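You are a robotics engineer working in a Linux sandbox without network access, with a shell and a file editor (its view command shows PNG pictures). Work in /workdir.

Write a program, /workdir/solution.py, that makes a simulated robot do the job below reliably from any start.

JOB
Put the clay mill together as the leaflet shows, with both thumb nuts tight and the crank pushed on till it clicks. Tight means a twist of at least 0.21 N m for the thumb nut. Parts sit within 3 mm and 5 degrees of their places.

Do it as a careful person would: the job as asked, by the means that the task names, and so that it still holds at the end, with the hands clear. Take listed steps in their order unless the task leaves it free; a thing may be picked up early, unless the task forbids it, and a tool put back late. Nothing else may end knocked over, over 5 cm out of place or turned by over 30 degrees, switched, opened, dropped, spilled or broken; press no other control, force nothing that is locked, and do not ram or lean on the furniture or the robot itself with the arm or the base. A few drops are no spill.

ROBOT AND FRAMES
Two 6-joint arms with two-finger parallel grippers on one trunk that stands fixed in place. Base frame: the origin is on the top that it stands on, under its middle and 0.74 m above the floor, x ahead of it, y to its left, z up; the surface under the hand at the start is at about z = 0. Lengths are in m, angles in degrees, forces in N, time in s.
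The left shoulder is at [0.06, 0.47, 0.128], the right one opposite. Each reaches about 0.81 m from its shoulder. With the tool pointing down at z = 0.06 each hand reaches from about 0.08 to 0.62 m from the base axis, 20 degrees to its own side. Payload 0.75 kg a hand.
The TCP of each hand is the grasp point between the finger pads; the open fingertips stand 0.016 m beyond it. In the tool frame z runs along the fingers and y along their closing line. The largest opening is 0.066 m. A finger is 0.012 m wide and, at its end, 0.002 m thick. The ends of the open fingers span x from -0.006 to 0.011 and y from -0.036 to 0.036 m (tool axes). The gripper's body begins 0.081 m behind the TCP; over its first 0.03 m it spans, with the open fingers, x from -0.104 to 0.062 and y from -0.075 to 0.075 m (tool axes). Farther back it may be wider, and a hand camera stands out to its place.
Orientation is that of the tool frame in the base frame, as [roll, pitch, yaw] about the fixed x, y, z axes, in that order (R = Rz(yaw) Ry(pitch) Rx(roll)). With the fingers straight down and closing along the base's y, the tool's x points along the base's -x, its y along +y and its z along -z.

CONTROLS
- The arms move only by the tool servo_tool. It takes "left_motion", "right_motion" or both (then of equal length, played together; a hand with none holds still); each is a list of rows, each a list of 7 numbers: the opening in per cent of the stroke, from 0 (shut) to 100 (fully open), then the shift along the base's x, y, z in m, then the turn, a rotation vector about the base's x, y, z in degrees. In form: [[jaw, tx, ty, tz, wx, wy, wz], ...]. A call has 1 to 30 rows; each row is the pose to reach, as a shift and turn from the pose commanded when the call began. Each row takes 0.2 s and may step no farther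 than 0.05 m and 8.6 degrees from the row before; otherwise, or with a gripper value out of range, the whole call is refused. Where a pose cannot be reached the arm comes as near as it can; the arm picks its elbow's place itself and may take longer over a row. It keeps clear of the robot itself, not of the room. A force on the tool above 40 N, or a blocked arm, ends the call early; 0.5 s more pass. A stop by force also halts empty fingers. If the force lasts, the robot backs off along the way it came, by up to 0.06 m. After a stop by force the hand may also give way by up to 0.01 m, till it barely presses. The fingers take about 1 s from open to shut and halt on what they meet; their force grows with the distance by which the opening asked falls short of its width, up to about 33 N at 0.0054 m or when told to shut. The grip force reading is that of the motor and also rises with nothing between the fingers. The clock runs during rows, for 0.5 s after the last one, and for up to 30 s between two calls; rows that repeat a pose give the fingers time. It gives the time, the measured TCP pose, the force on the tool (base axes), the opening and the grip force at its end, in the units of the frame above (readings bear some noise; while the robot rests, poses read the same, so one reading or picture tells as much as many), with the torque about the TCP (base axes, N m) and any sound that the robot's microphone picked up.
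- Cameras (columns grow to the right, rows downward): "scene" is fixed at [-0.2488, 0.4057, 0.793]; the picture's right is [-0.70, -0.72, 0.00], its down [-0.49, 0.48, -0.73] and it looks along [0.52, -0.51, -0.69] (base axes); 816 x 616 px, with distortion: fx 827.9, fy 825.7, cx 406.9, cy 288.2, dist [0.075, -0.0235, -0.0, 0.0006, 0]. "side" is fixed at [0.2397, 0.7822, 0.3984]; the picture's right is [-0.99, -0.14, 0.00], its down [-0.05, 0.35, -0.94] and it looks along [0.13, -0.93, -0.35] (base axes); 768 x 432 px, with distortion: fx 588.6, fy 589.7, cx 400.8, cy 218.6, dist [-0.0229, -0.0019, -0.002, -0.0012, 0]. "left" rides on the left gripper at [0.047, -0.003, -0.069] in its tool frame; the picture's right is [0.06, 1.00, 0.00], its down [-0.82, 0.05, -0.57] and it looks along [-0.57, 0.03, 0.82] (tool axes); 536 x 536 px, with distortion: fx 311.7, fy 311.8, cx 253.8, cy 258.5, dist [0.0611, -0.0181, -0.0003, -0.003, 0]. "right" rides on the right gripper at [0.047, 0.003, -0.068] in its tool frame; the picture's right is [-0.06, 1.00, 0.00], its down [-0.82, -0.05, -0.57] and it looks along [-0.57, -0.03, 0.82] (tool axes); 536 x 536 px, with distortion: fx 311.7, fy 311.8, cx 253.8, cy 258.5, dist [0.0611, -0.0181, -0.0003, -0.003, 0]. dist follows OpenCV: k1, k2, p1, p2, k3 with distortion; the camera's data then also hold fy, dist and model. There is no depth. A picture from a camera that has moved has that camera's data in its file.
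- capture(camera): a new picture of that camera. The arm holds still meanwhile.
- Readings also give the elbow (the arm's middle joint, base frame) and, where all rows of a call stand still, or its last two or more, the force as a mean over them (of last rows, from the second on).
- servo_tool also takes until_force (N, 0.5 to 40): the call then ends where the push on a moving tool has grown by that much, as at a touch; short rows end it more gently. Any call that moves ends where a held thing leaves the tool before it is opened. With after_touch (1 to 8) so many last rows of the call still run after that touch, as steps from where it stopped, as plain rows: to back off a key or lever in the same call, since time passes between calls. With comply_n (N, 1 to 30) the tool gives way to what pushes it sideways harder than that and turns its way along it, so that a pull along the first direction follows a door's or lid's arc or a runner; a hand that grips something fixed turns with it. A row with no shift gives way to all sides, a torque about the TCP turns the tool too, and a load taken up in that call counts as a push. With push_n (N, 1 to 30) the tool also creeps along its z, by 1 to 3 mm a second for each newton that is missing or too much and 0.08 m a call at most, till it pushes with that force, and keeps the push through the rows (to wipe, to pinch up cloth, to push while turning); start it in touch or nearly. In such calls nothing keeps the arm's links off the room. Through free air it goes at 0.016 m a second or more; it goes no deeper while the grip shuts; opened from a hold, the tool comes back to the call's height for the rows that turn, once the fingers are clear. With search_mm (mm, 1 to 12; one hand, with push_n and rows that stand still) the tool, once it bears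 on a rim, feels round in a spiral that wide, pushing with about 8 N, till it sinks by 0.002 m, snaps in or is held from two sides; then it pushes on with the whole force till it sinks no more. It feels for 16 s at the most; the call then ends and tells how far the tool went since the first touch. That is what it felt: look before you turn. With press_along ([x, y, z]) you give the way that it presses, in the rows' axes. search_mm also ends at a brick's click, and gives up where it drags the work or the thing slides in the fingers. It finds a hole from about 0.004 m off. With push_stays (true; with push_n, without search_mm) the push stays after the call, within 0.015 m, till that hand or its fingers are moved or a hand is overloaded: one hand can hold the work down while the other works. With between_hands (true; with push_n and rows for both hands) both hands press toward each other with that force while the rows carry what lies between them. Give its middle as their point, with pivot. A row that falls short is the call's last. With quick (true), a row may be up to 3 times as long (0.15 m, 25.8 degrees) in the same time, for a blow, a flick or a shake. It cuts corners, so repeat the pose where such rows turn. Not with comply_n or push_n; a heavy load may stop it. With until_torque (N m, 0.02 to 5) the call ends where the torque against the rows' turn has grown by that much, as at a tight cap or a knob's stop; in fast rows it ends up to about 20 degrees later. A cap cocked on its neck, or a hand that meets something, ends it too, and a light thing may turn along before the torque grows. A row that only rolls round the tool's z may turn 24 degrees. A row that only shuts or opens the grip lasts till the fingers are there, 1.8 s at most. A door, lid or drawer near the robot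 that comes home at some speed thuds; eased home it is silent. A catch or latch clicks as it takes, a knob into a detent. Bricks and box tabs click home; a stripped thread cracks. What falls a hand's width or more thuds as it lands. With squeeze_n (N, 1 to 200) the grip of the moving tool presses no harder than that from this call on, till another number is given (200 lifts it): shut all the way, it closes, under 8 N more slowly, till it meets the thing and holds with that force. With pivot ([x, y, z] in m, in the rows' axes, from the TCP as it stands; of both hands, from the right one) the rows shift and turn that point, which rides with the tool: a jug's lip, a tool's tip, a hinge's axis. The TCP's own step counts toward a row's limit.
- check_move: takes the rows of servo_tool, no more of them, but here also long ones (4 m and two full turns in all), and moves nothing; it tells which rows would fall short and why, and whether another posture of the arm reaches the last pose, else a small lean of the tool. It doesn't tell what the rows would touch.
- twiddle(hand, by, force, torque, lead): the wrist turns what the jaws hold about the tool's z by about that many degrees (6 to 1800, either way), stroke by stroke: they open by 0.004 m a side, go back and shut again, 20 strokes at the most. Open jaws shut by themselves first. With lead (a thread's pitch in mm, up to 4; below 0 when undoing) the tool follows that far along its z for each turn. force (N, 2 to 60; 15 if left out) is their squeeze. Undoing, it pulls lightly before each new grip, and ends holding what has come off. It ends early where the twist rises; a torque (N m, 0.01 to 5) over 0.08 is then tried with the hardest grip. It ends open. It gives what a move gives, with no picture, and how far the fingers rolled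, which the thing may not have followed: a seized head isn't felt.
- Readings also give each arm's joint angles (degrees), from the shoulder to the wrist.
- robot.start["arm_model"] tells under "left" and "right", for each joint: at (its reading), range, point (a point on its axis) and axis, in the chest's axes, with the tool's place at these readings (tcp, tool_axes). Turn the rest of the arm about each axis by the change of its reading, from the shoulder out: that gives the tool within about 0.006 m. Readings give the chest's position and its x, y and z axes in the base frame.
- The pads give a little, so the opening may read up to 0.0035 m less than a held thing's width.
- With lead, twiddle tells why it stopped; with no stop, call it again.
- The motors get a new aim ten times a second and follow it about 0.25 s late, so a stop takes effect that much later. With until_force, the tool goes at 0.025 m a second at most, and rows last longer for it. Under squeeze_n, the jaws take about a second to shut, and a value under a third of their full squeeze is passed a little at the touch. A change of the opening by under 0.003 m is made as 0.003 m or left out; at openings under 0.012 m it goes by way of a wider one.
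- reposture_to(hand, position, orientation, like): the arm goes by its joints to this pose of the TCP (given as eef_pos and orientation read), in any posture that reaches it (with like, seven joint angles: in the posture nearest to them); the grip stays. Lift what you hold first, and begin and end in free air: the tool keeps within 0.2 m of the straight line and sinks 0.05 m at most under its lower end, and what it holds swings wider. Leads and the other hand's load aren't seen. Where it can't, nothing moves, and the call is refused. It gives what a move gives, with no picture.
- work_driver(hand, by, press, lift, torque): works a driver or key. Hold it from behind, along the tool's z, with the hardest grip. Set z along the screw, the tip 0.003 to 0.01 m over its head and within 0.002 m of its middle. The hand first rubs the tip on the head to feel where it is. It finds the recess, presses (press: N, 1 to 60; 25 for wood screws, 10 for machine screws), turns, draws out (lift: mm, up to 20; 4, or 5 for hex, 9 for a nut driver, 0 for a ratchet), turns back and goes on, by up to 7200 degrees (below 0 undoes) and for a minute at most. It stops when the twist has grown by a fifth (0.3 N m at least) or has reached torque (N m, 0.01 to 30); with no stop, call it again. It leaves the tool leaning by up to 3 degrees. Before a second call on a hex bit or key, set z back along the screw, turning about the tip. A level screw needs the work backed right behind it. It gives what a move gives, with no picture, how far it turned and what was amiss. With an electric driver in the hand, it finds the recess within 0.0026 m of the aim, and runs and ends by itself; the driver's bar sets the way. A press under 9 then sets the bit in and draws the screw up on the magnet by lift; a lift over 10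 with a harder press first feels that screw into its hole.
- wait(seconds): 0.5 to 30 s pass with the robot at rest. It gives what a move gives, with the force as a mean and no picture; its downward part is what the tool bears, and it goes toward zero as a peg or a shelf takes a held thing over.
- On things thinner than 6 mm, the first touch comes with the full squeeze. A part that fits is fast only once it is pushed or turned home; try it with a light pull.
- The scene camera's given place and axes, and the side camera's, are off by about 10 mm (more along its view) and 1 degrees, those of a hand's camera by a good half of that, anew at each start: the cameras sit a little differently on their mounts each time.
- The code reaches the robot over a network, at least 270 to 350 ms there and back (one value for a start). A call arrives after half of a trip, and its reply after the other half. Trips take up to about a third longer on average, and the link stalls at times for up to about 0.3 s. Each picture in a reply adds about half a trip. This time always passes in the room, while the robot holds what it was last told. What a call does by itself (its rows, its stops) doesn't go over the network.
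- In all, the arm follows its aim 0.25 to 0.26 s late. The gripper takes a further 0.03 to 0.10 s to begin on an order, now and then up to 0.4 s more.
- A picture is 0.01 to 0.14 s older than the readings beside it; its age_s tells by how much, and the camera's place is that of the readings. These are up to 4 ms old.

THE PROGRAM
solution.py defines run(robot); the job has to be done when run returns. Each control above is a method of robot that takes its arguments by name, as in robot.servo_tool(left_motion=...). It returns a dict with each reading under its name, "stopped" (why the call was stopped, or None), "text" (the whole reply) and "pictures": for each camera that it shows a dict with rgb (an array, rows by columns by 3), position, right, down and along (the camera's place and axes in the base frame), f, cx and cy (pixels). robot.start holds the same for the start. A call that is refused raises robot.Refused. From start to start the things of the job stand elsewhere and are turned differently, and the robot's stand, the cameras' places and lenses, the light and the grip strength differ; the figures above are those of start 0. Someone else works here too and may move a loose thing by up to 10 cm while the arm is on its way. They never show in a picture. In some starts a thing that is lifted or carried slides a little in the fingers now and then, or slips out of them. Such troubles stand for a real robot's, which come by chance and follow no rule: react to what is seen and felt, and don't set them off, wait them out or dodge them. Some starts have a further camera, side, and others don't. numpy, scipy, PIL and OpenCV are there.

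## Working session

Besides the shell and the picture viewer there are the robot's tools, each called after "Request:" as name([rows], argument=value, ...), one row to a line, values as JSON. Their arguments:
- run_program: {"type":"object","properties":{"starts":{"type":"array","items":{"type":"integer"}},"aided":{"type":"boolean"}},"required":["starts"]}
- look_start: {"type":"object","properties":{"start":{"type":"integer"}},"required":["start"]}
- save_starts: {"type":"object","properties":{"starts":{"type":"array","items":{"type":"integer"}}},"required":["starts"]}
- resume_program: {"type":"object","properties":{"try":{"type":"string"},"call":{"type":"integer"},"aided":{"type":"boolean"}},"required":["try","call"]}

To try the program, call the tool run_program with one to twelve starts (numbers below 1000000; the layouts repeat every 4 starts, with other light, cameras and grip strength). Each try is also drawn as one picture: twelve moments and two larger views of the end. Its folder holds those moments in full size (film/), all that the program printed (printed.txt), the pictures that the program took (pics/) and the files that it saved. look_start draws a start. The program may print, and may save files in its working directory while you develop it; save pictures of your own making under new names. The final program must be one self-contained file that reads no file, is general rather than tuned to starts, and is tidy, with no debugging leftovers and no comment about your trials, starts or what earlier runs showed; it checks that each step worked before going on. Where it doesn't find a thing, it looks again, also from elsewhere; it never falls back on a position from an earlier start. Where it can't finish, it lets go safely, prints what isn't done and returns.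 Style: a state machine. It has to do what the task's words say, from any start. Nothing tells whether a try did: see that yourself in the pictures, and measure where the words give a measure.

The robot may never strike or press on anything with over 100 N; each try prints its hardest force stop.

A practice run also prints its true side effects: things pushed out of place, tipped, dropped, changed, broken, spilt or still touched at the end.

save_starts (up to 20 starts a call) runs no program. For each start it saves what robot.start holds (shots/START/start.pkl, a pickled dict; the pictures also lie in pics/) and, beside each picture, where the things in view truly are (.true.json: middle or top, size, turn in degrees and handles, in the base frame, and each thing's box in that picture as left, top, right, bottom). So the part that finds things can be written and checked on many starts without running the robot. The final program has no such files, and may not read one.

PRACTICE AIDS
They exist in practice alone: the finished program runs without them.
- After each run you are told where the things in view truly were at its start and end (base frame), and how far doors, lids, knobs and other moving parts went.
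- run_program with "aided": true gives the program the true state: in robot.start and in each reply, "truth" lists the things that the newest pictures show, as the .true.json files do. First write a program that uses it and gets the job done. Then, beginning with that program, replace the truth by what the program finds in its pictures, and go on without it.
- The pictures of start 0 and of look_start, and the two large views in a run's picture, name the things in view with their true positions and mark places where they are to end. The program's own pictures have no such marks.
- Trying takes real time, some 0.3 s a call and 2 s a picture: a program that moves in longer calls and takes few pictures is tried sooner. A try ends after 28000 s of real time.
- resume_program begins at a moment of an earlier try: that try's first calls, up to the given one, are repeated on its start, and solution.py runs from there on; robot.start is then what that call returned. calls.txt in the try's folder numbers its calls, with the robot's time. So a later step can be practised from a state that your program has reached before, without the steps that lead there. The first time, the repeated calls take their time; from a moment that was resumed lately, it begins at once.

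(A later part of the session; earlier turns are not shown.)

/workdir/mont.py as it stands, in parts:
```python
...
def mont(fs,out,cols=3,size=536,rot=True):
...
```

```bash
cd /workdir; cat src/c_vision.py
```

```text
# ---------------------------------------------------------------------------
# Pictures, and fitting a shape's pose to what they show
# ---------------------------------------------------------------------------

def ramp(values, zero, one):
    return np.clip((values - zero) / (one - zero), 0, 1)


def camera_of(shot):
    axes = Rotation.from_matrix(np.array([shot["right"], shot["down"], shot["along"]], float).T)
    return pose(np.array(shot["position"]) * 1000, axes.as_matrix())


def colour_logs(rgb):
    """Redness, blueness and lightness of each pixel, as logarithms."""
    logs = np.log(cv2.GaussianBlur(rgb.astype(np.float32), (0, 0), 0.9) + 8)
    return np.dstack([logs[..., 0] - logs[..., 1], logs[..., 2] - logs[..., 1], logs[..., 1]])


def table_colour(shots):
    """The commonest warm colour in the pictures' near halves: it sets the white balance."""
    logs = np.vstack([colour_logs(shot["rgb"])[:int(shot["cy"]) - 40:3, ::3].reshape(-1, 3) for shot in shots])
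    logs = logs[(logs[:, 2] > 4.1) & (logs[:, 0] - logs[:, 1] > 0.2)]
    colour = np.median(logs, 0)
    for _ in range(3):
        colour = np.median(logs[np.linalg.norm(logs[:, :2] - colour[:2], axis=1) < 0.12], 0)
    return colour.astype(np.float32)


class Picture:
    """A hand camera's picture, with the camera's pose and what stands in front of it."""

    def __init__(self, shot, wood, camera, fingers):
        self.rgb = cv2.GaussianBlur(shot["rgb"].astype(np.float32), (0, 0), 0.6)
        self.logs = colour_logs(shot["rgb"]) - wood
        self.size = np.array(self.rgb.shape[1::-1])
        self.focal = np.array([shot["f"], shot.get("fy", shot["f"])])
        self.centre = np.array([shot["cx"], shot["cy"]])
        self.bend = np.array(shot.get("dist", np.zeros(5)), float)
        self.camera, self.fingers = camera, fingers
        self.maps = {}

    def project(self, points):
        seen = apply(inverse(self.camera), points)
        flat = seen[:, :2] / np.maximum(seen[:, 2:], 1)
        square = np.minimum(np.sum(flat * flat, 1, keepdims=True), 2.0)
        k1, k2, p1, p2, _ = self.bend
        u, v = np.clip(flat[:, :1], -1.5, 1.5), np.clip(flat[:, 1:], -1.5, 1.5)
        skew = np.c_[2 * p1 * u * v + p2 * (square + 2 * u * u), p1 * (square + 2 * v * v) + 2 * p2 * u * v]
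        return (flat * (1 + k1 * square + k2 * square ** 2) + skew) * self.focal + self.centre

    def rays(self, pixels):
        flat = (np.reshape(pixels, (-1, 1, 2)) - self.centre) / self.focal
        flat = cv2.undistortPoints(flat, np.eye(3), self.bend).reshape(-1, 2)
        return unit(np.c_[flat, np.ones(len(flat))] @ self.camera[:3, :3].T)

    def at_height(self, pixels, height):
        """Where the pixels' rays meet a level plane."""
        rays, eye = self.rays(pixels), self.camera[:3, 3]
        return eye + rays * ((height - eye[2]) / np.minimum(rays[:, 2:], -0.02))

    def inside(self, points, border=5):
        pixels = self.project(points)
        ahead = apply(inverse(self.camera), points)[:, 2] > 15
        return ahead & (pixels > border).all(1) & (pixels < self.size - 1 - border).all(1)

    def hidden(self, points, blockers):
        """Which points lie behind the fingers or the other shapes."""
        hidden = np.zeros(len(points), bool)
        for things, grown in ((self.fingers, 1.0), (blockers, 0.5)):
            for shape, place in things:
                back = inverse(place)
                hidden |= shape.hides(apply(back, self.camera[:3, 3]), apply(back, points), grown)
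        return hidden

    def finger_mask(self):
        if "mask" not in self.maps:
            grid = np.stack(np.meshgrid(*[np.arange(3.5, side + 4, 8) for side in self.size]), -1)
            far = self.camera[:3, 3] + 400 * self.rays(grid)
            coarse = self.hidden(far, ()).reshape(grid.shape[:2]).astype(np.float32)
            self.maps["mask"] = cv2.resize(coarse, None, fx=8, fy=8)[:self.size[1], :self.size[0]] > 0.3
        return self.maps["mask"]

    def paint(self, name):
        """How much each pixel looks like this paint, from 0 to 1."""
        if name not in self.maps:
            self.maps[name] = paint_map(name, *cv2.split(self.logs)).astype(np.float32)
        return self.maps[name]


def paint_map(name, red, blue, light):
    """Colours are told relative to the table's, so the light and the camera's cast drop out."""
    if name == "teal":
        return ramp(red, -0.27, -0.42)
    if name == "red":
        return ramp(red, 0.15, 0.4) * ramp(red + 1.5 * blue, 0.15, 0.35)
    if name == "finger":
        return ramp(light, -0.4, -0.8)
    cool = blue - red - 0.15 * np.maximum(light, -0.4) - 0.3 * np.maximum(light - 0.15, 0)
    if name in ("orange", "brass"):
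        hue = ramp(red + 0.3 * blue + 0.6 * np.maximum(light - 0.1, 0), -0.02, 0.06)
        if name == "orange":
            return ramp(cool, -0.07, -0.17) * hue * ramp(red + 1.5 * blue, 0.3, 0.1)
        return ramp(blue, -0.08, -0.22) * (1 - hue * ramp(red + 0.1 * blue, -0.12, -0.04))
    grey = ramp(cool, 0.05, 0.14) * ramp(red, -0.4, -0.29)
    if name == "black":
        return np.maximum(grey * ramp(light, 0.05, -0.2), ramp(light, -0.8, -1.1) * ramp(np.hypot(red, blue), 0.4, 0.25))
    return grey * ramp(light, -0.8, -0.5)


def silhouette(picture, shape, place, paints, corner, size):
    """A mask of the shape's bodies of these paints, in a window of the picture."""
    mask = np.zeros((size[1], size[0]), np.uint8)
    hulls = [hull for hull in shape.hulls if hull.paint in paints]
    pixels = picture.project(apply(place, np.vstack([hull.corners for hull in hulls]))) - corner
    pixels = np.round(np.clip(pixels, -2000, 2000) * 8).astype(np.int32)
    for part in np.split(pixels, np.cumsum([len(hull.corners) for hull in hulls])[:-1]):
        cv2.fillConvexPoly(mask, cv2.convexHull(part), 1, shift=3)
    return mask


def sample(image, pixels):
    return cv2.remap(image, pixels.astype(np.float32), None, cv2.INTER_LINEAR, borderMode=cv2.BORDER_REPLICATE)


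class Edges:
    """The pieces of a shape's edges that a picture ought to show."""

    def __init__(self, picture, shape, place, blockers, spacing=3.0):
        eye = apply(inverse(place), picture.camera[:3, 3])
        index, points, across, contour = shape.outline(eye)
        world = apply(place, points)
        pixels = picture.project(world)
        along = (picture.project(world + 0.2 * shape.along[index] @ place[:3, :3].T) - pixels) * 5
        keep = np.flatnonzero(shape.rank[index] * spacing < np.linalg.norm(along, axis=1) * shape.span[index])
        keep = keep[~shape.hides(eye, points[keep])]
        self.possible = max(1, len(keep))
        keep = keep[picture.inside(world[keep])]
        keep = keep[~picture.hidden(world[keep], blockers)]
        self.points, self.pixels, self.paint = points[keep], pixels[keep], shape.paint[index[keep]]
        self.along = unit(along[keep])
        self.normal = np.c_[-self.along[:, 1], self.along[:, 0]]
        outward = picture.project(world[keep] + 0.2 * across[keep] @ place[:3, :3].T) - self.pixels
        self.normal[np.sum(outward * self.normal, 1) < 0] *= -1
        beside = self.points + across[keep] * np.linalg.norm(self.points - eye, axis=1, keepdims=True) / 130
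        self.outer = contour[keep] & ~shape.hides(eye, eye + 6 * (beside - eye))

    def match(self, picture, reach):
        """For each piece: how far along its normal the likeliest edge lies, and how much it counts."""
        steps = np.arange(-reach - 3, reach + 3.01, 0.5)
        line = self.pixels[:, None] + steps[None, :, None] * self.normal[:, None]
        profile = sum(sample(picture.rgb, line + k * self.along[:, None]) for k in (-1.3, 0, 1.3)) / 3
        tint = np.zeros(line.shape[:2], np.float32)
        for paint in np.unique(self.paint):
            tint[self.paint == paint] = sample(picture.paint(PAINTS[paint]), line[self.paint == paint])
        slope = profile[:, 7:-5] - profile[:, 5:-7]
        mean = slope.mean(2, keepdims=True)
        strength = np.sqrt(mean[..., 0] ** 2 + 6 * np.mean((slope - mean) ** 2, 2))
        contrast = strength / np.sqrt(profile[:, 6:-6].mean(2) + 20)
        within, beyond = np.maximum(tint[:, 1:-11], tint[:, 3:-9]), tint[:, 11:-1]
        fitting = np.where(self.outer[:, None], 0.1 + 0.25 * within + 0.65 * np.clip(within - beyond, 0, 1),
                           0.15 + 0.45 * np.maximum(within, beyond))
        worth = ramp(contrast, 0.12, 0.6) * fitting
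        steps = steps[6:-6]
        peak = np.zeros(strength.shape, bool)
        peak[:, 1:-1] = (strength[:, 1:-1] >= strength[:, 2:]) & (strength[:, 1:-1] > strength[:, :-2])
        score = peak * worth * (1 + 0.15 * np.minimum(contrast, 3)) * np.exp(-0.5 * (steps / (0.6 * reach)) ** 2)
        rows, best = np.arange(len(score)), np.clip(score.argmax(1), 1, len(steps) - 2)
        before, top, after = (strength[rows, best + k] for k in (-1, 0, 1))
        offset = steps[best] + np.clip(0.25 * (before - after) / np.minimum(before - 2 * top + after, -1e-6), -0.5, 0.5)
        return offset, worth[rows, best] * peak[rows, best]


class Fit:
    """A fitted pose, how surely the picture fixes it, and how much of the outline was found."""

    def __init__(self, place, information=np.zeros((6, 6)), support=0.0, shown=0.0):
        self.place, self.information, self.support, self.shown = place, information, support, shown


def refine(picture, shape, start, spread, blockers=(), reaches=(8, 5, 3, 3), expected=None):
    """Draws the pose onto the picture's edges; it is expected within the spread (6 numbers)."""
    place, expected = start, start if expected is None else expected
    prior = np.diag(1 / np.array(spread, float) ** 2)
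    for reach in reaches:
        edges = Edges(picture, shape, place, blockers)
        if len(edges.points) < 8:
            return Fit(start)
        offset, worth = edges.match(picture, reach)
        world = apply(place, edges.points)
        pull = np.stack([np.sum((picture.project(world + 0.01 * axis) - edges.pixels) * edges.normal, 1)
                         for axis in np.eye(3)], 1) * 100
        jacobian = np.c_[pull, np.radians(np.cross(world - place[:3, 3], pull))]
        step, drift = np.zeros(6), difference(expected, place)
        for tolerance in (0.5 * reach, 0.3 * reach, 0.2 * reach):
            weight = worth / (1 + ((offset - jacobian @ step) / tolerance) ** 2) ** 2
            information = jacobian.T @ (jacobian * weight[:, None])
            step = np.linalg.solve(information + prior, jacobian.T @ (weight * offset) + prior @ drift)
        place = nudged(place, step)
    found = np.minimum(worth / 0.6, 1) * ramp(np.abs(offset - jacobian @ step), 1.6, 0.7)
    share = np.where(edges.outer, 1.0, 0.3)
    return Fit(place, information, float(found @ share / share.sum()), len(edges.points) / edges.possible)


def best_shift(picture, shape, place, paints, tint, reach):
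    """Slides the silhouette over a paint map: how well it covers the paint at best, and the pose there."""
    pixels = picture.project(apply(place, shape.corners))
    low, high = np.floor(pixels.min(0)).astype(int) - 8, np.ceil(pixels.max(0)).astype(int) + 8
    low, high = np.maximum(low, -60), np.minimum(high, picture.size + 60)
    if (high - low < 20).any():
        return -1.0, place
    mask = silhouette(picture, shape, place, paints, low, high - low)
    if mask.sum() < 20:
        return -1.0, place
    ring = cv2.dilate(mask, np.ones((13, 13), np.uint8)) - cv2.dilate(mask, np.ones((3, 3), np.uint8))
    kernel = (mask / mask.sum() - 0.8 * ring / max(1, ring.sum())).astype(np.float32)
    window = cv2.warpAffine(tint, np.c_[np.eye(2), reach - low], tuple(int(n) for n in high - low + 2 * reach),
                            flags=cv2.INTER_NEAREST, borderValue=0.3)
    _, score, _, spot = cv2.minMaxLoc(cv2.matchTemplate(window, kernel, cv2.TM_CCORR))
    middle = apply(place, [shape.middle])
    moved = picture.at_height(picture.project(middle) + spot - reach, middle[0, 2]) - middle
    return score, shift(*moved[0]) @ place


def paint_cover(picture, paints):
    """The paints' map, undecided where the fingers cover the view."""
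    tint = np.max([picture.paint(paint) for paint in paints], 0)
    return np.where(picture.finger_mask(), np.float32(0.3), tint)


def seeds_of(picture, tint, height, least, stride):
    """Places on a level plane where patches of paint of at least this area (mm2) show."""
    solid = cv2.morphologyEx((tint > 0.5).astype(np.uint8), cv2.MORPH_OPEN, np.ones((3, 3), np.uint8))
    count, labels = cv2.connectedComponents(solid)
    rows, columns = (2 * axis for axis in np.nonzero(solid[::2, ::2]))
    if not len(rows):
        return []
    points = picture.at_height(np.c_[columns, rows].astype(float), height)
    areas = (2 * np.linalg.norm(points - picture.camera[:3, 3], axis=1) / picture.focal[0]) ** 2
    cells = np.c_[labels[rows, columns], np.zeros((len(rows), 2))]
    for label in range(1, count):
        mine = cells[:, 0] == label
        if mine.any():
            low, extent = points[mine, :2].min(0), np.ptp(points[mine, :2], axis=0) + 1e-6
            cells[mine, 1:] = np.floor((points[mine, :2] - low) / extent * np.ceil(extent / stride))
    _, groups = np.unique(cells, axis=0, return_inverse=True)
    groups = groups.ravel()
    return [points[groups == k].mean(0) for k in np.flatnonzero(np.bincount(groups, areas) > least)]


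def match_lying(picture, shape, lying, paints, tint, seed, period, reach):
    """The best few poses of a shape that lies like this near the seed, turned any way about the vertical."""
    middle = apply(lying, shape.middle)
    found = []
    for yaw in np.arange(0, period, 15.0):
        place = shift(seed[0], seed[1]) @ spin(z=yaw) @ shift(-middle[0], -middle[1]) @ lying
        found.append(best_shift(picture, shape, place, paints, tint, reach))
    found.sort(key=lambda match: -match[0])
    return [best_shift(picture, shape, place, paints, tint, 8) for _, place in found[:3]]
```

```bash
cd /workdir; cat src/d_arm.py src/e_hand.py
```

```text
# ---------------------------------------------------------------------------
# The arms: kinematics, and what their readings and cameras are off by
# ---------------------------------------------------------------------------

UPPER_ARM, FOREARM, WRIST = np.array([59.4, 0.0, 300.0]), 300.0, 199.7
JOINT_LOW, JOINT_HIGH = np.array([-170, -100, 20, -170, 10, -171]), np.array([170, 68, 170, 170, 123, 171])


def forward(shoulder, joints):
    return (shift(*shoulder) @ spin(z=joints[0]) @ spin(y=joints[1]) @ shift(*UPPER_ARM) @ spin(y=joints[2])
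            @ shift(z=FOREARM) @ spin(z=joints[3]) @ spin(y=joints[4]) @ spin(z=joints[5]) @ shift(z=WRIST))


def joints_for(shoulder, tool):
    """Elbow up; beyond its reach the arm comes out straight, which the joint limits rule out."""
    wrist = tool[:3, 3] - WRIST * tool[:3, 2] - shoulder
    upper, span = length(UPPER_ARM), length(wrist)
    lean = np.degrees(np.arctan2(length(wrist[:2]), wrist[2]))
    at_shoulder, at_wrist = (np.degrees(np.arccos(np.clip((a * a + span * span - b * b) / (2 * a * span), -1, 1)))
                             for a, b in ((upper, FOREARM), (FOREARM, upper)))
    waist = np.degrees(np.arctan2(wrist[1], wrist[0]))
    lift = lean - at_shoulder - np.degrees(np.arctan2(UPPER_ARM[0], UPPER_ARM[2]))
    rest = inverse(spin(z=waist) @ spin(y=lean + at_wrist)) @ tool
    roll, pitch = np.degrees(np.arctan2(rest[1, 2], rest[0, 2])), np.degrees(np.arccos(np.clip(rest[2, 2], -1, 1)))
    twist = yaw_of(inverse(spin(z=roll) @ spin(y=pitch)) @ rest)
    return np.array([waist, lift, lean + at_wrist - lift, roll, pitch, twist])


def reading_of(reply, side):
    angles = Rotation.from_euler("xyz", reply[side + "_orientation"], degrees=True)
    return pose(np.array(reply[side + "_eef_pos"]) * 1000, angles.as_matrix())


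class Kinematics:
    """Turns an arm's readings into true poses and back."""

    ERROR_SPREAD = np.array([2.5] * 6 + [3.0, 3.0, 1.5])

    def __init__(self, start, side):
        chest = pose(np.array(start["chest position"]) * 1000, np.array(start["chest axes"]).T)
        self.shoulder = apply(chest, np.array(start["arm_model"][side]["point"][1]) * 1000)
        self.mount = inverse(reading_of(start, side)) @ camera_of(start["pictures"][side])
        self.errors = np.zeros(9)

    def true(self, reading, errors=None):
        errors = self.errors if errors is None else errors
        return forward(self.shoulder + errors[6:], joints_for(self.shoulder, reading) + errors[:6])

    def joints(self, tool):
        return joints_for(self.shoulder + self.errors[6:], tool) - self.errors[:6]

    def reading(self, tool):
        return forward(self.shoulder, self.joints(tool))

    def reaches(self, tool, spare=0.0):
        joints = self.joints(tool)
        return bool(np.all(joints > JOINT_LOW + (0, 0, 10 + spare, 0, 0, 0)) and np.all(joints < JOINT_HIGH))


def fit_mount(kinematics, wood, shots):
    """Finds the camera's true place on the hand from how it sees the two fingers; shots are (picture, opening)."""
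    told, mount = kinematics.mount, kinematics.mount
    prior = np.diag(1 / np.array([5, 5, 5, 0.4, 0.4, 0.4]) ** 2)
    pictures = [Picture(shot, wood, mount, ()) for shot, _ in shots]
    for reach in (40, 30, 20, 12, 6, 3, 3):
        rows, offsets, weights = [], [], []
        for picture, (_, opening) in zip(pictures, shots):
            picture.camera = mount
            for shape, place in fingers_at(HERE, opening):
                edges = Edges(picture, shape, place, ())
                edges.outer[:] = True
                offset, worth = edges.match(picture, reach)
                world = apply(place, edges.points)
                pull = np.stack([np.sum((picture.project(world - 0.01 * axis) - edges.pixels) * edges.normal, 1)
                                 for axis in np.eye(3)], 1) * 100
                rows.append(np.c_[pull, np.radians(np.cross(world - mount[:3, 3], pull))])
                offsets.append(offset)
                weights.append(worth * (worth > 0.4))
        jacobian, offset, worth = np.vstack(rows), np.concatenate(offsets), np.concatenate(weights)
        step = np.zeros(6)
        for tolerance in (reach, 0.4 * reach, 0.2 * reach):
            weight = 0.3 * worth / (1 + ((offset - jacobian @ step) / tolerance) ** 2) ** 2
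            step = np.linalg.solve(jacobian.T @ (jacobian * weight[:, None]) + prior,
                                   jacobian.T @ (weight * offset) + prior @ difference(told, mount))
        mount = nudged(mount, step)
    return mount, float(np.mean((worth > 0) & (np.abs(offset) < 1.0)))


def calibrate(arms, sightings, frame):
    """Fits both arms' errors and the frame's place to sightings: (side, reading, frame as the camera saw it)."""
    sides = list(arms)
    middle = shift(z=70)
    mounts = [arms[side].mount for side in sides]

    def unpack(values):
        return (values[:18].reshape(2, 9), [nudged(mount, step) for mount, step in zip(mounts, values[18:30].reshape(2, 6))],
                nudged(frame, np.r_[values[30:32], 0, 0, 0, values[32]]))

    def misses(values):
        errors, moved, place = unpack(values)
        return np.array([difference(arms[side].true(reading, errors[sides.index(side)]) @ moved[sides.index(side)]
                                    @ seen @ middle, place @ middle) for side, reading, seen in sightings])

    def residuals(values):
        spread = np.r_[Kinematics.ERROR_SPREAD, Kinematics.ERROR_SPREAD, ([0.5] * 3 + [0.25] * 3) * 2, 99, 99, 99]
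        scaled = misses(values) / [0.7, 0.7, 0.7, 0.2, 0.2, 0.2]
        return np.r_[(scaled / (1 + (scaled / 3) ** 2) ** 0.25).ravel(), values / spread]

    values = least_squares(residuals, np.r_[arms[sides[0]].errors, arms[sides[1]].errors, np.zeros(15)], max_nfev=12).x
    return (*unpack(values), misses(values))


class Setback(Exception):
    """A step didn't work out; the job goes on from a safe state."""


class Hand(Kinematics):
    """One arm with its gripper and camera. All poses going in and out are true poses."""

    def __init__(self, robot, side):
        super().__init__(robot.start, side)
        self.robot, self.side, self.told = robot, side, self.mount
        self.wood = table_colour([robot.start["pictures"][side]])
        self.jaw = 100.0
        self.note(robot.start)

    def note(self, reply):
        self.reply = reply
        self.read = reading_of(reply, self.side)
        self.opening = reply[self.side + "_gripper_width"] * 1000
        self.force = np.array(reply[self.side + "_contact_force"], float)
        return reply

    @property
    def tool(self):
        return self.true(self.read)

    def call(self, control, **arguments):
        try:
            return self.note(getattr(self.robot, control)(**arguments))
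        except self.robot.Refused as refusal:
            raise Setback(f"{control} was refused: {refusal}")

    def rest(self, seconds=0.5):
        return self.call("wait", seconds=seconds)

    def rows(self, readings, base):
        steps = [difference(reading, base) for reading in readings]
        return {self.side + "_motion": [[self.jaw, *map(float, step[:3] / 1000), *map(float, step[3:])] for step in steps]}

    def play(self, tools, **options):
        """Runs through the poses, one a row, as steps from where the hand stands. False if it was cut short."""
        base, readings = self.read, [self.reading(tool) for tool in tools]
        while readings:
            count = next((k for k, reading in enumerate(readings[:30]) if length(difference(reading, base)[3:]) > 150), 30)
            batch, readings = readings[:count], readings[count:]
            reply = self.call("servo_tool", **self.rows(batch, base), **options)
            if reply["stopped"] or "out of reach" in reply["text"]:
                return False
            base = batch[-1]
        return True

    def can_follow(self, waypoints):
        """Asks the robot whether it can go through these poses."""
        tools = [tool for a, b in zip([self.tool] + waypoints, waypoints) for tool in between(a, b, 150, 45)]
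        try:
            reply = self.robot.check_move(**self.rows([self.reading(tool) for tool in tools], self.read))
        except self.robot.Refused:
            return False
        return self.side + " hand would fall short" not in reply

    def glide(self, waypoints, stride=22.0, swing=6.0, **options):
        """Straight legs through the waypoints, easing off at each."""
        tools = []
        for start, end in zip([self.tool] + waypoints, waypoints):
            leg = between(start, end, stride, swing)
            slow_start = between(start, leg[0], stride / 2, swing / 2)
            slow_end = between(leg[-2], end, stride / 2, swing / 2) if len(leg) > 1 else []
            tools += slow_start + leg[1:-1] + slow_end + [end]
        return self.play(tools + [tools[-1]], **options)

    def settle(self, goal, tolerance=0.4, slack=2.5, up=(0, 0, 1), tries=4):
        """Brings the hand onto the goal: within the tolerance across the way up, within the slack along it.

        Small, dying circles keep the joints' friction from holding it short."""
        for attempt in range(tries + 1):
            miss = difference(goal, self.tool)
            along = miss[:3] @ up
            across = length(miss[:3] - along * np.array(up))
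            if across < tolerance and abs(along) < slack and length(miss[3:]) < 0.2 + tolerance:
                return True
            if attempt == tries:
                return False
            lead = between(self.tool, goal, 6, 3)[:-1]
            if not self.play(lead + wobble(goal, np.linspace(3.5, 0.3, 14), up) + [goal] * 2):
                return False

    def grip(self, opening, **options):
        """Opens or shuts the fingers to this width without moving the arm."""
        self.jaw = float(np.clip(100 * opening / WIDEST, 0, 100))
        return self.play([self.tool] * 3, **options)

    def shot(self):
        shot = self.robot.capture(camera=self.side)["pictures"][self.side]
        self.read = camera_of(shot) @ inverse(self.told)
        return shot

    def look(self):
        shot = self.shot()
        return Picture(shot, self.wood, self.tool @ self.mount, fingers_at(self.tool, self.opening))


def wobble(centre, radii, up=(0, 0, 1)):
    """Poses that circle the centre at right angles to the way up, a quarter turn a row."""
    first = unit(np.cross(up, (0.3, 0.9, 0.1) if abs(up[1]) < 0.7 else (0, 0, 1)))
    ways = (first, np.cross(up, first), -first, -np.cross(up, first))
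    return [shift(*(radius * ways[k % 4])) @ centre for k, radius in enumerate(radii)]


def clearance(points, obstacles, limit):
    """How near the points come to the table or to any of the (shape, pose) obstacles, up to the limit."""
    middle = points.mean(0)
    reach = np.linalg.norm(points - middle, axis=1).max()
    for shape, place in obstacles:
        if length(apply(place, shape.middle) - middle) < reach + shape.reach + limit:
            limit = shape.gap(apply(inverse(place), points), limit)
    return limit


def at_height(hand, tool, height):
    """Waypoints that take the tool up to the height, drawn toward the shoulder where it is out of reach."""
    ways, inward = [], unit((hand.shoulder - tool[:3, 3]) * (1, 1, 0))
    while tool[2, 3] < height - 0.5:
        higher = shift(z=min(10, height - tool[2, 3])) @ tool
        if not hand.reaches(higher, 2):
            ways.append(tool)
            higher = next((shift(*(k * inward)) @ higher for k in range(4, 60, 4)
                           if hand.reaches(shift(*(k * inward)) @ higher, 2)), None)
            if higher is None:
                return None
        tool = higher
    return ways[:1] + [tool]


def route(hand, goal, points, obstacles, margin=14.0):
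    """Waypoints up, across and down to the goal that keep the hand's points clear; None if there are none."""
    start = hand.tool
    ends = min(clearance(apply(tool, points), obstacles, margin) for tool in (start, goal))
    for height in np.arange(min(start[2, 3], goal[2, 3]), 330, 20):
        rise, fall = at_height(hand, start, height), at_height(hand, goal, height)
        if rise is None or fall is None:
            return None
        for ways in crossings(hand, rise[-1], fall[-1]):
            waypoints = [start] + rise + ways + fall[::-1] + [goal]
            across = range(len(rise), len(rise) + len(ways) + 1)
            if all(leg_is_clear(hand, a, b, points, obstacles, margin if k in across else min(ends, 5) - 1.5)
                   for k, (a, b) in enumerate(zip(waypoints, waypoints[1:]))):
                return [b for a, b in zip(waypoints, waypoints[1:]) if length(difference(b, a)) > 0.5] or [goal]
    return None


def crossings(hand, start, end):
    """Ways from start to end: straight, or turning the long way round where the wrist's range asks for it."""
    first, last = hand.joints(start), hand.joints(end)
    yield []
    yield [forward(hand.shoulder + hand.errors[6:], hand.errors[:6] + first + share * (last - first)) for share in (1 / 3, 2 / 3)]


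def leg_is_clear(hand, start, end, points, obstacles, margin):
    twist = hand.joints(start)[5]
    for tool in between(start, end, 12, 8):
        last, twist = twist, hand.joints(tool)[5]
        placed = apply(tool, points)
        if (abs(twist - last) > 60 or not hand.reaches(tool, -6)
                or min(placed[:, 2].min() + 2, clearance(placed, obstacles, margin + 1)) < margin):
            return False
    return True
```

```bash
cd /workdir; cat lib.py dev.py ex6.py ex7.py t3.py; cat mont.py crop.py; tail -30 runs/010_start1/calls.txt; ls runs/010_start1/pics | tail -20
```

```text
import glob,json,pickle,time,sys,os
for f in sorted(glob.glob('/workdir/src/[a-e]_*.py')): exec(compile(open(f).read(),f,'exec'))
np.set_printoptions(precision=2,suppress=True,linewidth=200)
def load_shot(path):
    c=json.load(open(path+'.json'));c['rgb']=cv2.imread(path+'.png')[...,::-1].copy();return c
def load_run(run):
    L=pickle.load(open(run+'/log.pkl','rb'));st=dict(L[0][2]);st['pictures']={s:load_shot(run+'/pics/000_'+s) for s in ('left','right')}
    out=[];last=st
    for name,kw,d,fn in L[1:]:
        if 'left_eef_pos' in d: last=d
        if fn: s=fn[4:];out.append((s,load_shot(run+'/pics/'+fn),last[s+'_gripper_width']*1000,fn,last))
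    return st,out
def overlay(pic,items,k=1.5,blockers=()):
    im=cv2.resize(pic.rgb[...,::-1].clip(0,255).astype(np.uint8),None,fx=k,fy=k,interpolation=cv2.INTER_CUBIC)
    for sh,T in items:
        e=Edges(pic,sh,T,blockers)
        for p,c in zip(e.pixels,e.outer):
            cv2.circle(im,(int((p[0]*k+(k-1)/2)*16),int((p[1]*k+(k-1)/2)*16)),12,(0,255,255) if c else (255,0,255),-1,cv2.LINE_AA,4)
    return cv2.rotate(im,cv2.ROTATE_180)
def grid(ims,cols,out='/workdir/v/a.png'):
    ims=list(ims)
    while len(ims)%cols: ims.append(ims[0]*0)
    cv2.imwrite(out,np.vstack([np.hstack(ims[i:i+cols]) for i in range(0,len(ims),cols)]))
SH={'brass bearing':bearing_shape('brass',22,False,True),'middle bearing':bearing_shape('white',38,True,True),'top bearing':bearing_shape('orange',32,True,False),'bridge bar':bar_shape(),'thumb nut':nut_shape(),'drive roller':roller_shape('steel',True),'top roller':roller_shape('white',False),'feed guide':guide_shape(),'crank':crank_shape()}
def true_pose(t):
    n=t['name'];c=np.array(t['centre'])*1000;y=t['yaw']
    if 'roller' in n or n=='crank':
        if n=='top roller': y=wrapped(y,180)
        R=spin(z=y)
    else: R=spin(z=y+90)
    return shift(*c)@R@shift(*-SH[n].middle)
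def truths(run):
    L=pickle.load(open(run+'/log.pkl','rb'));out=[]
    for l in L:
        for t in l[2].get('truth',[]):
            if t['name'] in SH and not any(n==t['name'] and length(T[:2,3]-true_pose(t)[:2,3])<5 for n,T in out): out.append((t['name'],true_pose(t)))
    return out
def pictures008(run):
    E,M,F,wood,told=pickle.load(open('/workdir/t1.pkl','rb'))[run];st,shots=load_run(run);K={s:Kinematics(st,s) for s in ('left','right')}
    for i,s in enumerate(K): K[s].errors=E[i];K[s].mount=M[i]
    for x in shots:
        s=x[0];T=K[s].true(camera_of(x[1])@inverse(told[s]));p=Picture(x[1],wood[s],T@K[s].mount,fingers_at(T,x[2]));p.name=x[3];p.frame=F
        yield p


import os, pickle
np.set_printoptions(precision=2,suppress=True,linewidth=220)
class Log:
    def __init__(s,r):
        s.r=r;s.start=r.start;s.Refused=r.Refused;s.n=0;s.f=open('log.pkl','wb')
        pickle.dump(('start',{},{k:v for k,v in r.start.items() if k!='pictures'},None),s.f)
    def __getattr__(s,name):
        def f(**kw):
            d=getattr(s.r,name)(**kw);fn=None;s.n+=1
            if name=='capture': fn=max((x for x in os.listdir('pics') if x.endswith('.png')),key=lambda x:int(x.split('_')[0]))[:-4];s.fn=fn
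            pickle.dump((name,kw,{k:v for k,v in d.items() if k!='pictures'},fn),s.f);s.f.flush()
            extra=[l for l in d['text'].split('\n') if not l.startswith(('time','left_','right_','chest','taken')) and 'allow a turn' not in l and 'so far' not in l]
            if name!='check_move' and (extra or d.get('stopped')): print('      [%d %s]'%(s.n,name),d.get('stopped'),extra)
            return d
        return f
def setup(robot):
    H={s:Hand(robot,s) for s in ('left','right')}
    for s,k in (('left',1),('right',-1)): H[s].rest();H[s].glide([shift(280,k*400,280)@DOWN])
    sight=[];F=None
    for s,k in (('right',-1),('left',1)):
        h=H[s];h.rest();h.glide([shift(280,k*300,280)@DOWN]);a=(h.shot(),h.opening);h.grip(26);h.rest();b=(h.shot(),h.opening);h.grip(66)
        h.wood=table_colour([a[0],b[0]]);h.mount,q=fit_mount(h,h.wood,[a,b])
        for x,y,z,yaw,pitch in ((180,100,270,0,0),(300,170,240,90,-10),(220,80,240,45,0),(360,80,220,135,0)):
            h.glide([shift(x,k*y,z)@spin(z=-k*yaw)@spin(y=pitch)@DOWN]);h.rest();p=h.look();tint=paint_cover(p,['teal']);best=Fit(HERE)
            for seed in seeds_of(p,tint,30,5000,400):
                if length(seed[:2])>550: continue
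                for sc,T in match_lying(p,FRAME,HERE,['teal'],tint,seed,360,50):
                    best=max(best,refine(p,FRAME,T,[15,15,15,4,4,10],reaches=(14,10,7,5,3,3)),key=lambda f:f.support)
            if best.support>0.6 and best.shown>0.45: sight.append((s,h.read,inverse(p.camera)@best.place));F=best.place
        h.glide([shift(280,k*400,280)@DOWN])
    E,M,F,miss=calibrate(H,sight,shift(*F[:2,3])@spin(z=yaw_of(F)))
    for i,s in enumerate(H): H[s].errors=E[i];H[s].mount=M[i]
    print(len(sight),F[:3,3],np.abs(miss).max(0))
    return H,F
def go(h,goal,obs,extra=None):
    pts=hand_points(h.opening)
    if extra is not None: pts=np.vstack([pts,extra])
    w=route(h,goal,pts,obs);assert w is not None
    h.glide(w);h.glide([goal])
def pick(h,sh,paints,T,obs,hold,opening,period=180,lying=HERE):
    g=T@hold;h.grip(opening)
    go(h,shift(z=55)@g,obs);h.rest();p=h.look();tint=paint_cover(p,paints)
    f=max((refine(p,sh,t,[6,6,0.7,0.4,0.4,10],obs[:1],(10,6,4,3)) for sc,t in match_lying(p,sh,lying,paints,tint,apply(T,sh.middle),period,45)),key=lambda f:f.support)
    yaw=yaw_of(T)+wrapped(yaw_of(f.place)-yaw_of(T),period if period>20 else 0.01)
    T=shift(*f.place[:3,3])@spin(z=yaw);g=T@hold
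    print('pick',robot_.fn,round(f.support,2),T[:3,3],yaw)
    h.glide([shift(z=22)@g]);h.settle(shift(z=22)@g,1.0);h.glide([shift(z=3)@g],6);print('  down',difference(h.tool,g),h.force);h.settle(g,1.0,1.2);print('  down',difference(h.tool,g),h.force)
    h.grip(0);h.rest();print('  shut',h.opening,difference(h.tool,g),h.force)
    held=inverse(h.tool)@T;h.glide([shift(z=50)@h.tool],8);h.rest();p=h.look()
    f=refine(p,sh,h.tool@held,[3,3,3,4,4,4],(),(12,8,5,3,3));held=inverse(h.tool)@f.place
    print('  held',robot_.fn,round(f.support,2),round(f.shown,2),difference(held,inverse(hold)),h.opening,h.force,np.sqrt(np.diag(np.linalg.inv(f.information+1e-6*np.eye(6)))))
    cv2.imwrite('held_%s.png'%robot_.fn,overlay(p,[(sh,f.place)]))
    return held
def overlay(pic,items,k=1.5,blockers=()):
    im=cv2.resize(pic.rgb[...,::-1].clip(0,255).astype(np.uint8),None,fx=k,fy=k,interpolation=cv2.INTER_CUBIC)
    for sh,T in items:
        e=Edges(pic,sh,T,[b for b in items if b[0] is not sh]+list(blockers))
        for p,c in zip(e.pixels,e.outer):
            cv2.circle(im,(int((p[0]*k+(k-1)/2)*16),int((p[1]*k+(k-1)/2)*16)),12,(0,255,255) if c else (255,0,255),-1,cv2.LINE_AA,4)
    return cv2.rotate(im,cv2.ROTATE_180)
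def sight(h,sh,held,F,others=(),tag=None):
    p=h.look();f=refine(p,sh,h.tool@held,[1,1,1,1.5,1.5,1.5],(),(4,3,3))
    g=refine(p,FRAME,F,[2,2,2,.5,.5,.5],[(sh,f.place)]+list(others),(7,4,3,3))
    if tag: cv2.imwrite('%s_%s.png'%(tag,robot_.fn),overlay(p,[(sh,f.place),(FRAME,g.place)],blockers=others))
    return inverse(h.tool)@f.place,g.place,(round(f.support,2),round(g.support,2))
def hold_at(x,y,z,yaw=0): return shift(x,y,z)@spin(z=yaw)@DOWN@shift(*-FINGERTIP)
def run(robot):
    global robot_
    robot=robot_=Log(robot);H,F=setup(robot);h=H['left'];h.rest();obs=[(FRAME,F)];rng=np.random.default_rng(1)
    S=F
    def tool(z,x=0,y=0): return S@seat@shift(x,y,z)@inverse(held)
    def off(): return difference(inverse(S@seat)@h.tool@held,HERE)
    def probe(offs,depth):
        nonlocal held,S
        for x,y in offs:
            h.glide([tool(8,x,y)]);h.settle(tool(6,x,y),0.4);held,S,q=sight(h,sh,held,F)
            b=off();z=b[2];n=int((z+depth)/1.2)
            h.play([tool(z-1.2*i,x,y) for i in range(1,n)]+[tool(-depth,x,y)]*3)
            print((x,y),q,b[:3],'->',off(),h.force,held[:3,3])
            h.glide([shift(z=10)@h.tool],5)
    sh=bearing_shape('brass',22,False,True);seat=shift(0,TOWER_Y,POST_TOP)
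    held=pick(h,sh,['brass'],shift(150,116)@spin(z=26),obs,hold_at(0,0,11),46)
    go(h,tool(35),obs,apply(held,sh.corners));h.rest();held,S,q=sight(h,sh,held,F)
    probe([(-1,0),(-2,0),(-3,0),(1,0),(2,0),(0,1),(0,2),(0,-1),(0,-2),(0,-3)],10)
    h.settle(tool(5),0.4);h.glide([tool(-10)],2)
    for z in (-40,-65,-72,-78,-84,-90,-96,-102): h.glide([tool(z)],4);print(z,off(),h.force)
    h.glide([shift(z=3)@h.tool]);h.grip(36);h.rest();h.glide([shift(z=130)@h.tool],8)
    sh=bar_shape();seat=shift(0,TOWER_Y,STUD_TOP)
    held=pick(h,sh,['steel'],shift(408,180)@spin(z=25),obs,hold_at(0,0,3),42)
    go(h,tool(25),obs,apply(held,sh.corners));h.rest();held,S,q=sight(h,sh,held,F,tag='o')
    probe([(0,0),(-1,0),(-2,0),(1,0),(2,0),(0,1),(0,2),(0,-1),(0,-2)],9)
    h.settle(tool(5),0.4)
    for z in (-6,-12,-18,-24,-30): h.glide([tool(z)],2);print(z,off(),h.force)
    h.glide([shift(z=3)@h.tool]);h.grip(36);h.rest();h.glide([shift(z=50)@h.tool],8)
    sh=nut_shape();seat=shift(-POST_X,TOWER_Y,STUD_TOP)
    held=pick(h,sh,['black'],shift(341,296),obs,shift(z=19)@DOWN,46,15)
    go(h,tool(25),obs,apply(held,sh.corners));h.rest();held,S,q=sight(h,sh,held,F,tag='o')
    probe([(0,0),(-1,0),(1,0),(0,1),(0,-1)],8)
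    h.settle(tool(5),0.4)
    for z in (-2,-6): h.glide([tool(z)],2);print(z,off(),h.force)
    sight(h,sh,held,F,tag='o')
    for k in range(5):
        d=h.call('twiddle',hand='left',by=720,lead=1.25,force=15,torque=0.3);print(off(),h.force,h.opening,d['left_wrist_torque']);h.look()
    h.grip(46);h.glide([shift(z=50)@h.tool],8);h.look()
from lib import *
D=pickle.load(open('t2.pkl','rb'))
for k,v in D.items(): print(k,{n:round(float(paint_map(n,*v.T).mean()),2) for n in PAINTS if paint_map(n,*v.T).mean()>0.02})
KIND={'brass bearing':(['brass'],HERE,180),'middle bearing':(['white'],HERE,180),'top bearing':(['orange'],HERE,180),'bridge bar':(['steel'],HERE,180),'thumb nut':(['black'],HERE,15),'drive roller':(['steel'],shift(z=26),360),'top roller':(['white','steel'],shift(z=26),180),'feed guide':(['steel'],HERE,180),'crank':(['red','black'],shift(z=10),360)}
out=[]
for run in sorted(glob.glob('runs/008_*'))[:int(sys.argv[1])]:
    tr=truths(run);t0=time.time()
    for p in pictures008(run):
        if int(p.name[:3]) in (10,46,47): continue
        bl=[(FRAME,p.frame)]
        for n,(paints,lying,period) in KIND.items():
            sh=SH[n];tint=paint_cover(p,paints)
            for seed in seeds_of(p,paint_cover(p,paints[:1]),apply(lying,sh.middle)[2],0.25*sh.reach**2,max(45,2*sh.reach)):
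                if not(60<seed[0]<580 and abs(seed[1])<560): continue
                c=[m for m in match_lying(p,sh,lying,paints,tint,seed,period,int(8+0.6*sh.reach*312/length(seed-p.camera[:3,3]))) if m[0]>0.25]
                if not c: continue
                fs=[(refine(p,sh,T,[6,6,0.7,0.4,0.4,10],bl,(6,4,3,3)),sc) for sc,T in c]
                f,sc=max(fs,key=lambda a:a[0].support)
                d=[(length(apply(f.place,sh.middle)-apply(T,SH[m].middle)),m,T) for m,T in tr];e,m,T=min(d,key=lambda a:a[0])
                out.append((run,p.name,n,sc,f.support,f.shown,e,m,wrapped(yaw_of(f.place)-yaw_of(T),period),length(f.place[:3,3]-p.camera[:3,3]),f.place[:2,3]))
    print(run,time.time()-t0)
pickle.dump(out,open('t3.pkl','wb'))
for n in KIND:
    o=[x for x in out if x[2]==n and x[5]>0.6]
    g=np.array([x[3:7]+x[8:10] for x in o if x[7]==n and x[6]<8 and (abs(x[8])<8 or n=='thumb nut')]);b=[x for x in o if not(x[7]==n and x[6]<8 and (abs(x[8])<8 or n=='thumb nut'))]
    print(n,len(g),'cover',np.percentile(g[:,0],[0,10,50]),'sup',np.percentile(g[:,1],[0,10,50]),'err',np.percentile(g[:,3],[50,90]),'bad',len(b))
    for x in sorted(b,key=lambda x:-x[3]*x[4])[:3]: print('     ',x[0][-7:],x[1],np.array(x[3:7]),x[7],round(x[8]),x[10].round())
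import cv2,glob,numpy as np,sys,os
def mont(fs,out,cols=3,size=536,rot=True):
    ims=[]
    for f in fs:
        im=cv2.imread(f)
        if rot and ('left' in f or 'right' in f): im=cv2.rotate(im,cv2.ROTATE_180)
        im=cv2.resize(im,(size,size),interpolation=cv2.INTER_AREA if size<im.shape[0] else cv2.INTER_CUBIC)
        cv2.putText(im,os.path.basename(f)[:-4],(5,18),0,0.6,(0,255,255),2)
        ims.append(im)
    while len(ims)%cols: ims.append(ims[0]*0)
    cv2.imwrite(out,np.vstack([np.hstack(ims[i:i+cols]) for i in range(0,len(ims),cols)]))
if __name__=='__main__':
    fs=sorted(glob.glob(sys.argv[1]+'/pics/*.png'))
    fs=[f for f in fs if not os.path.basename(f).startswith('000')]
    print(len(fs))
    mont(fs[int(sys.argv[2]):int(sys.argv[3])],sys.argv[4],int(sys.argv[5]) if len(sys.argv)>5 else 3,int(sys.argv[6]) if len(sys.argv)>6 else 536)
import cv2,numpy as np,sys
def crop(f,x,y,w,out=800,gamma=1.0,rot=True):
    im=cv2.imread(f)
    if rot: im=cv2.rotate(im,cv2.ROTATE_180)
    k=out/w
    M=np.array([[k,0,out/2-k*x],[0,k,out/2-k*y]])
    c=cv2.warpAffine(im,M,(out,out),flags=cv2.INTER_CUBIC)
    return (255*(c/255.)**gamma).astype(np.uint8)
310 839.4 s servo_tool
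311 839.7 s capture
312 843.4 s servo_tool
313 845.4 s servo_tool
314 846.8 s servo_tool
315 851.0 s servo_tool
316 855.0 s servo_tool
317 859.1 s servo_tool
318 863.1 s servo_tool
319 863.5 s capture
320 867.0 s servo_tool
321 869.0 s servo_tool
322 873.0 s servo_tool
323 877.0 s servo_tool
324 879.4 s servo_tool
325 882.0 s servo_tool
326 882.4 s capture
327 940.8 s twiddle
328 941.1 s capture
329 962.4 s twiddle
330 962.7 s capture
331 965.1 s twiddle
332 965.5 s capture
333 968.0 s twiddle
334 968.3 s capture
335 970.8 s twiddle
336 971.1 s capture
337 972.9 s servo_tool
338 975.9 s servo_tool
339 976.2 s capture
355_left.json
355_left.png
362_left.json
362_left.png
371_left.json
371_left.png
378_left.json
378_left.png
381_left.json
381_left.png
383_left.json
383_left.png
385_left.json
385_left.png
387_left.json
387_left.png
389_left.json
389_left.png
392_left.json
392_left.png
```

```bash
cd /workdir; export OPENBLAS_NUM_THREADS=1; python -c "
from mont import *
mont(['runs/010_start1/pics/%d_left.png'%n for n in (378,381,383,385,389,392)],'v/a.png',3,536)"; python - <<'E'
import pickle
f=open('/workdir/runs/010_start1/log.pkl','rb');L=[]
while True:
    try: L.append(pickle.load(f))
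    except EOFError: break
for i in (327,329): print(L[i][2]['text'])
E
```

```text
time: 940.8
left_eef_pos: [0.2593, 0.0708, 0.1749]
left_orientation: [-179.4, -6.3, 0.8]
left_contact_force: [-1.4, 3.3, -2.1]
left_mean force: [-1.6, 3.49, -2.6]
left_wrist_torque: [-0.15, -0.08, -0.01]
left_gripper_width: 0.0659
left_gripper_force: 0.1
left_joint angles: [66.2, 16.1, 0.0, 79.0, -6.1, 83.1, -112.3]
left_elbow: [0.117, 0.342, 0.4001]
right_eef_pos: [0.2812, -0.4016, 0.2834]
right_orientation: [-178.7, -0.5, -179.8]
right_contact_force: [0.0, -0.1, -1.1]
right_mean force: [-0.01, -0.32, 0.02]
right_wrist_torque: [-0.02, 0.0, 0.02]
right_gripper_width: 0.0659
right_gripper_force: 0.0
right_joint angles: [18.2, -22.6, 0.0, 102.0, -1.1, 101.5, 17.7]
right_elbow: [0.0031, -0.4889, 0.4281]
chest position: [-0.0001, -0.0, 0.1281]
chest axes: [[1.0, 0.0, 0.0], [0.0, 1.0, 0.0], [0.0, 0.0, 1.0]]
stops so far: 1, the hardest at 48 N
fingers rolled: 720.0
strokes: 5
time: 962.4
left_eef_pos: [0.2551, 0.0708, 0.1726]
left_orientation: [175.4, 4.2, 141.3]
left_contact_force: [0.4, -1.6, -2.1]
left_mean force: [0.66, -1.93, -1.52]
left_wrist_torque: [-0.08, 0.13, -0.01]
left_gripper_width: 0.0285
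left_gripper_force: 12.9
left_joint angles: [66.6, 16.0, 0.0, 79.5, -6.1, 83.0, 28.8]
left_elbow: [0.1159, 0.3409, 0.4]
right_eef_pos: [0.2812, -0.4016, 0.2834]
right_orientation: [-178.7, -0.5, -179.8]
right_contact_force: [-0.4, 0.3, 0.1]
right_mean force: [-0.12, -0.07, -0.02]
right_wrist_torque: [0.02, -0.01, 0.01]
right_gripper_width: 0.0659
right_gripper_force: 0.0
right_joint angles: [18.2, -22.6, 0.0, 102.0, -1.1, 101.5, 17.7]
right_elbow: [0.0031, -0.4889, 0.4281]
chest position: [-0.0001, -0.0, 0.1281]
chest axes: [[1.0, 0.0, 0.0], [0.0, 1.0, 0.0], [0.0, 0.0, 1.0]]
stops so far: 1, the hardest at 48 N
fingers rolled: 40.0
strokes: 1
stopped: the grip shut on nothing
```

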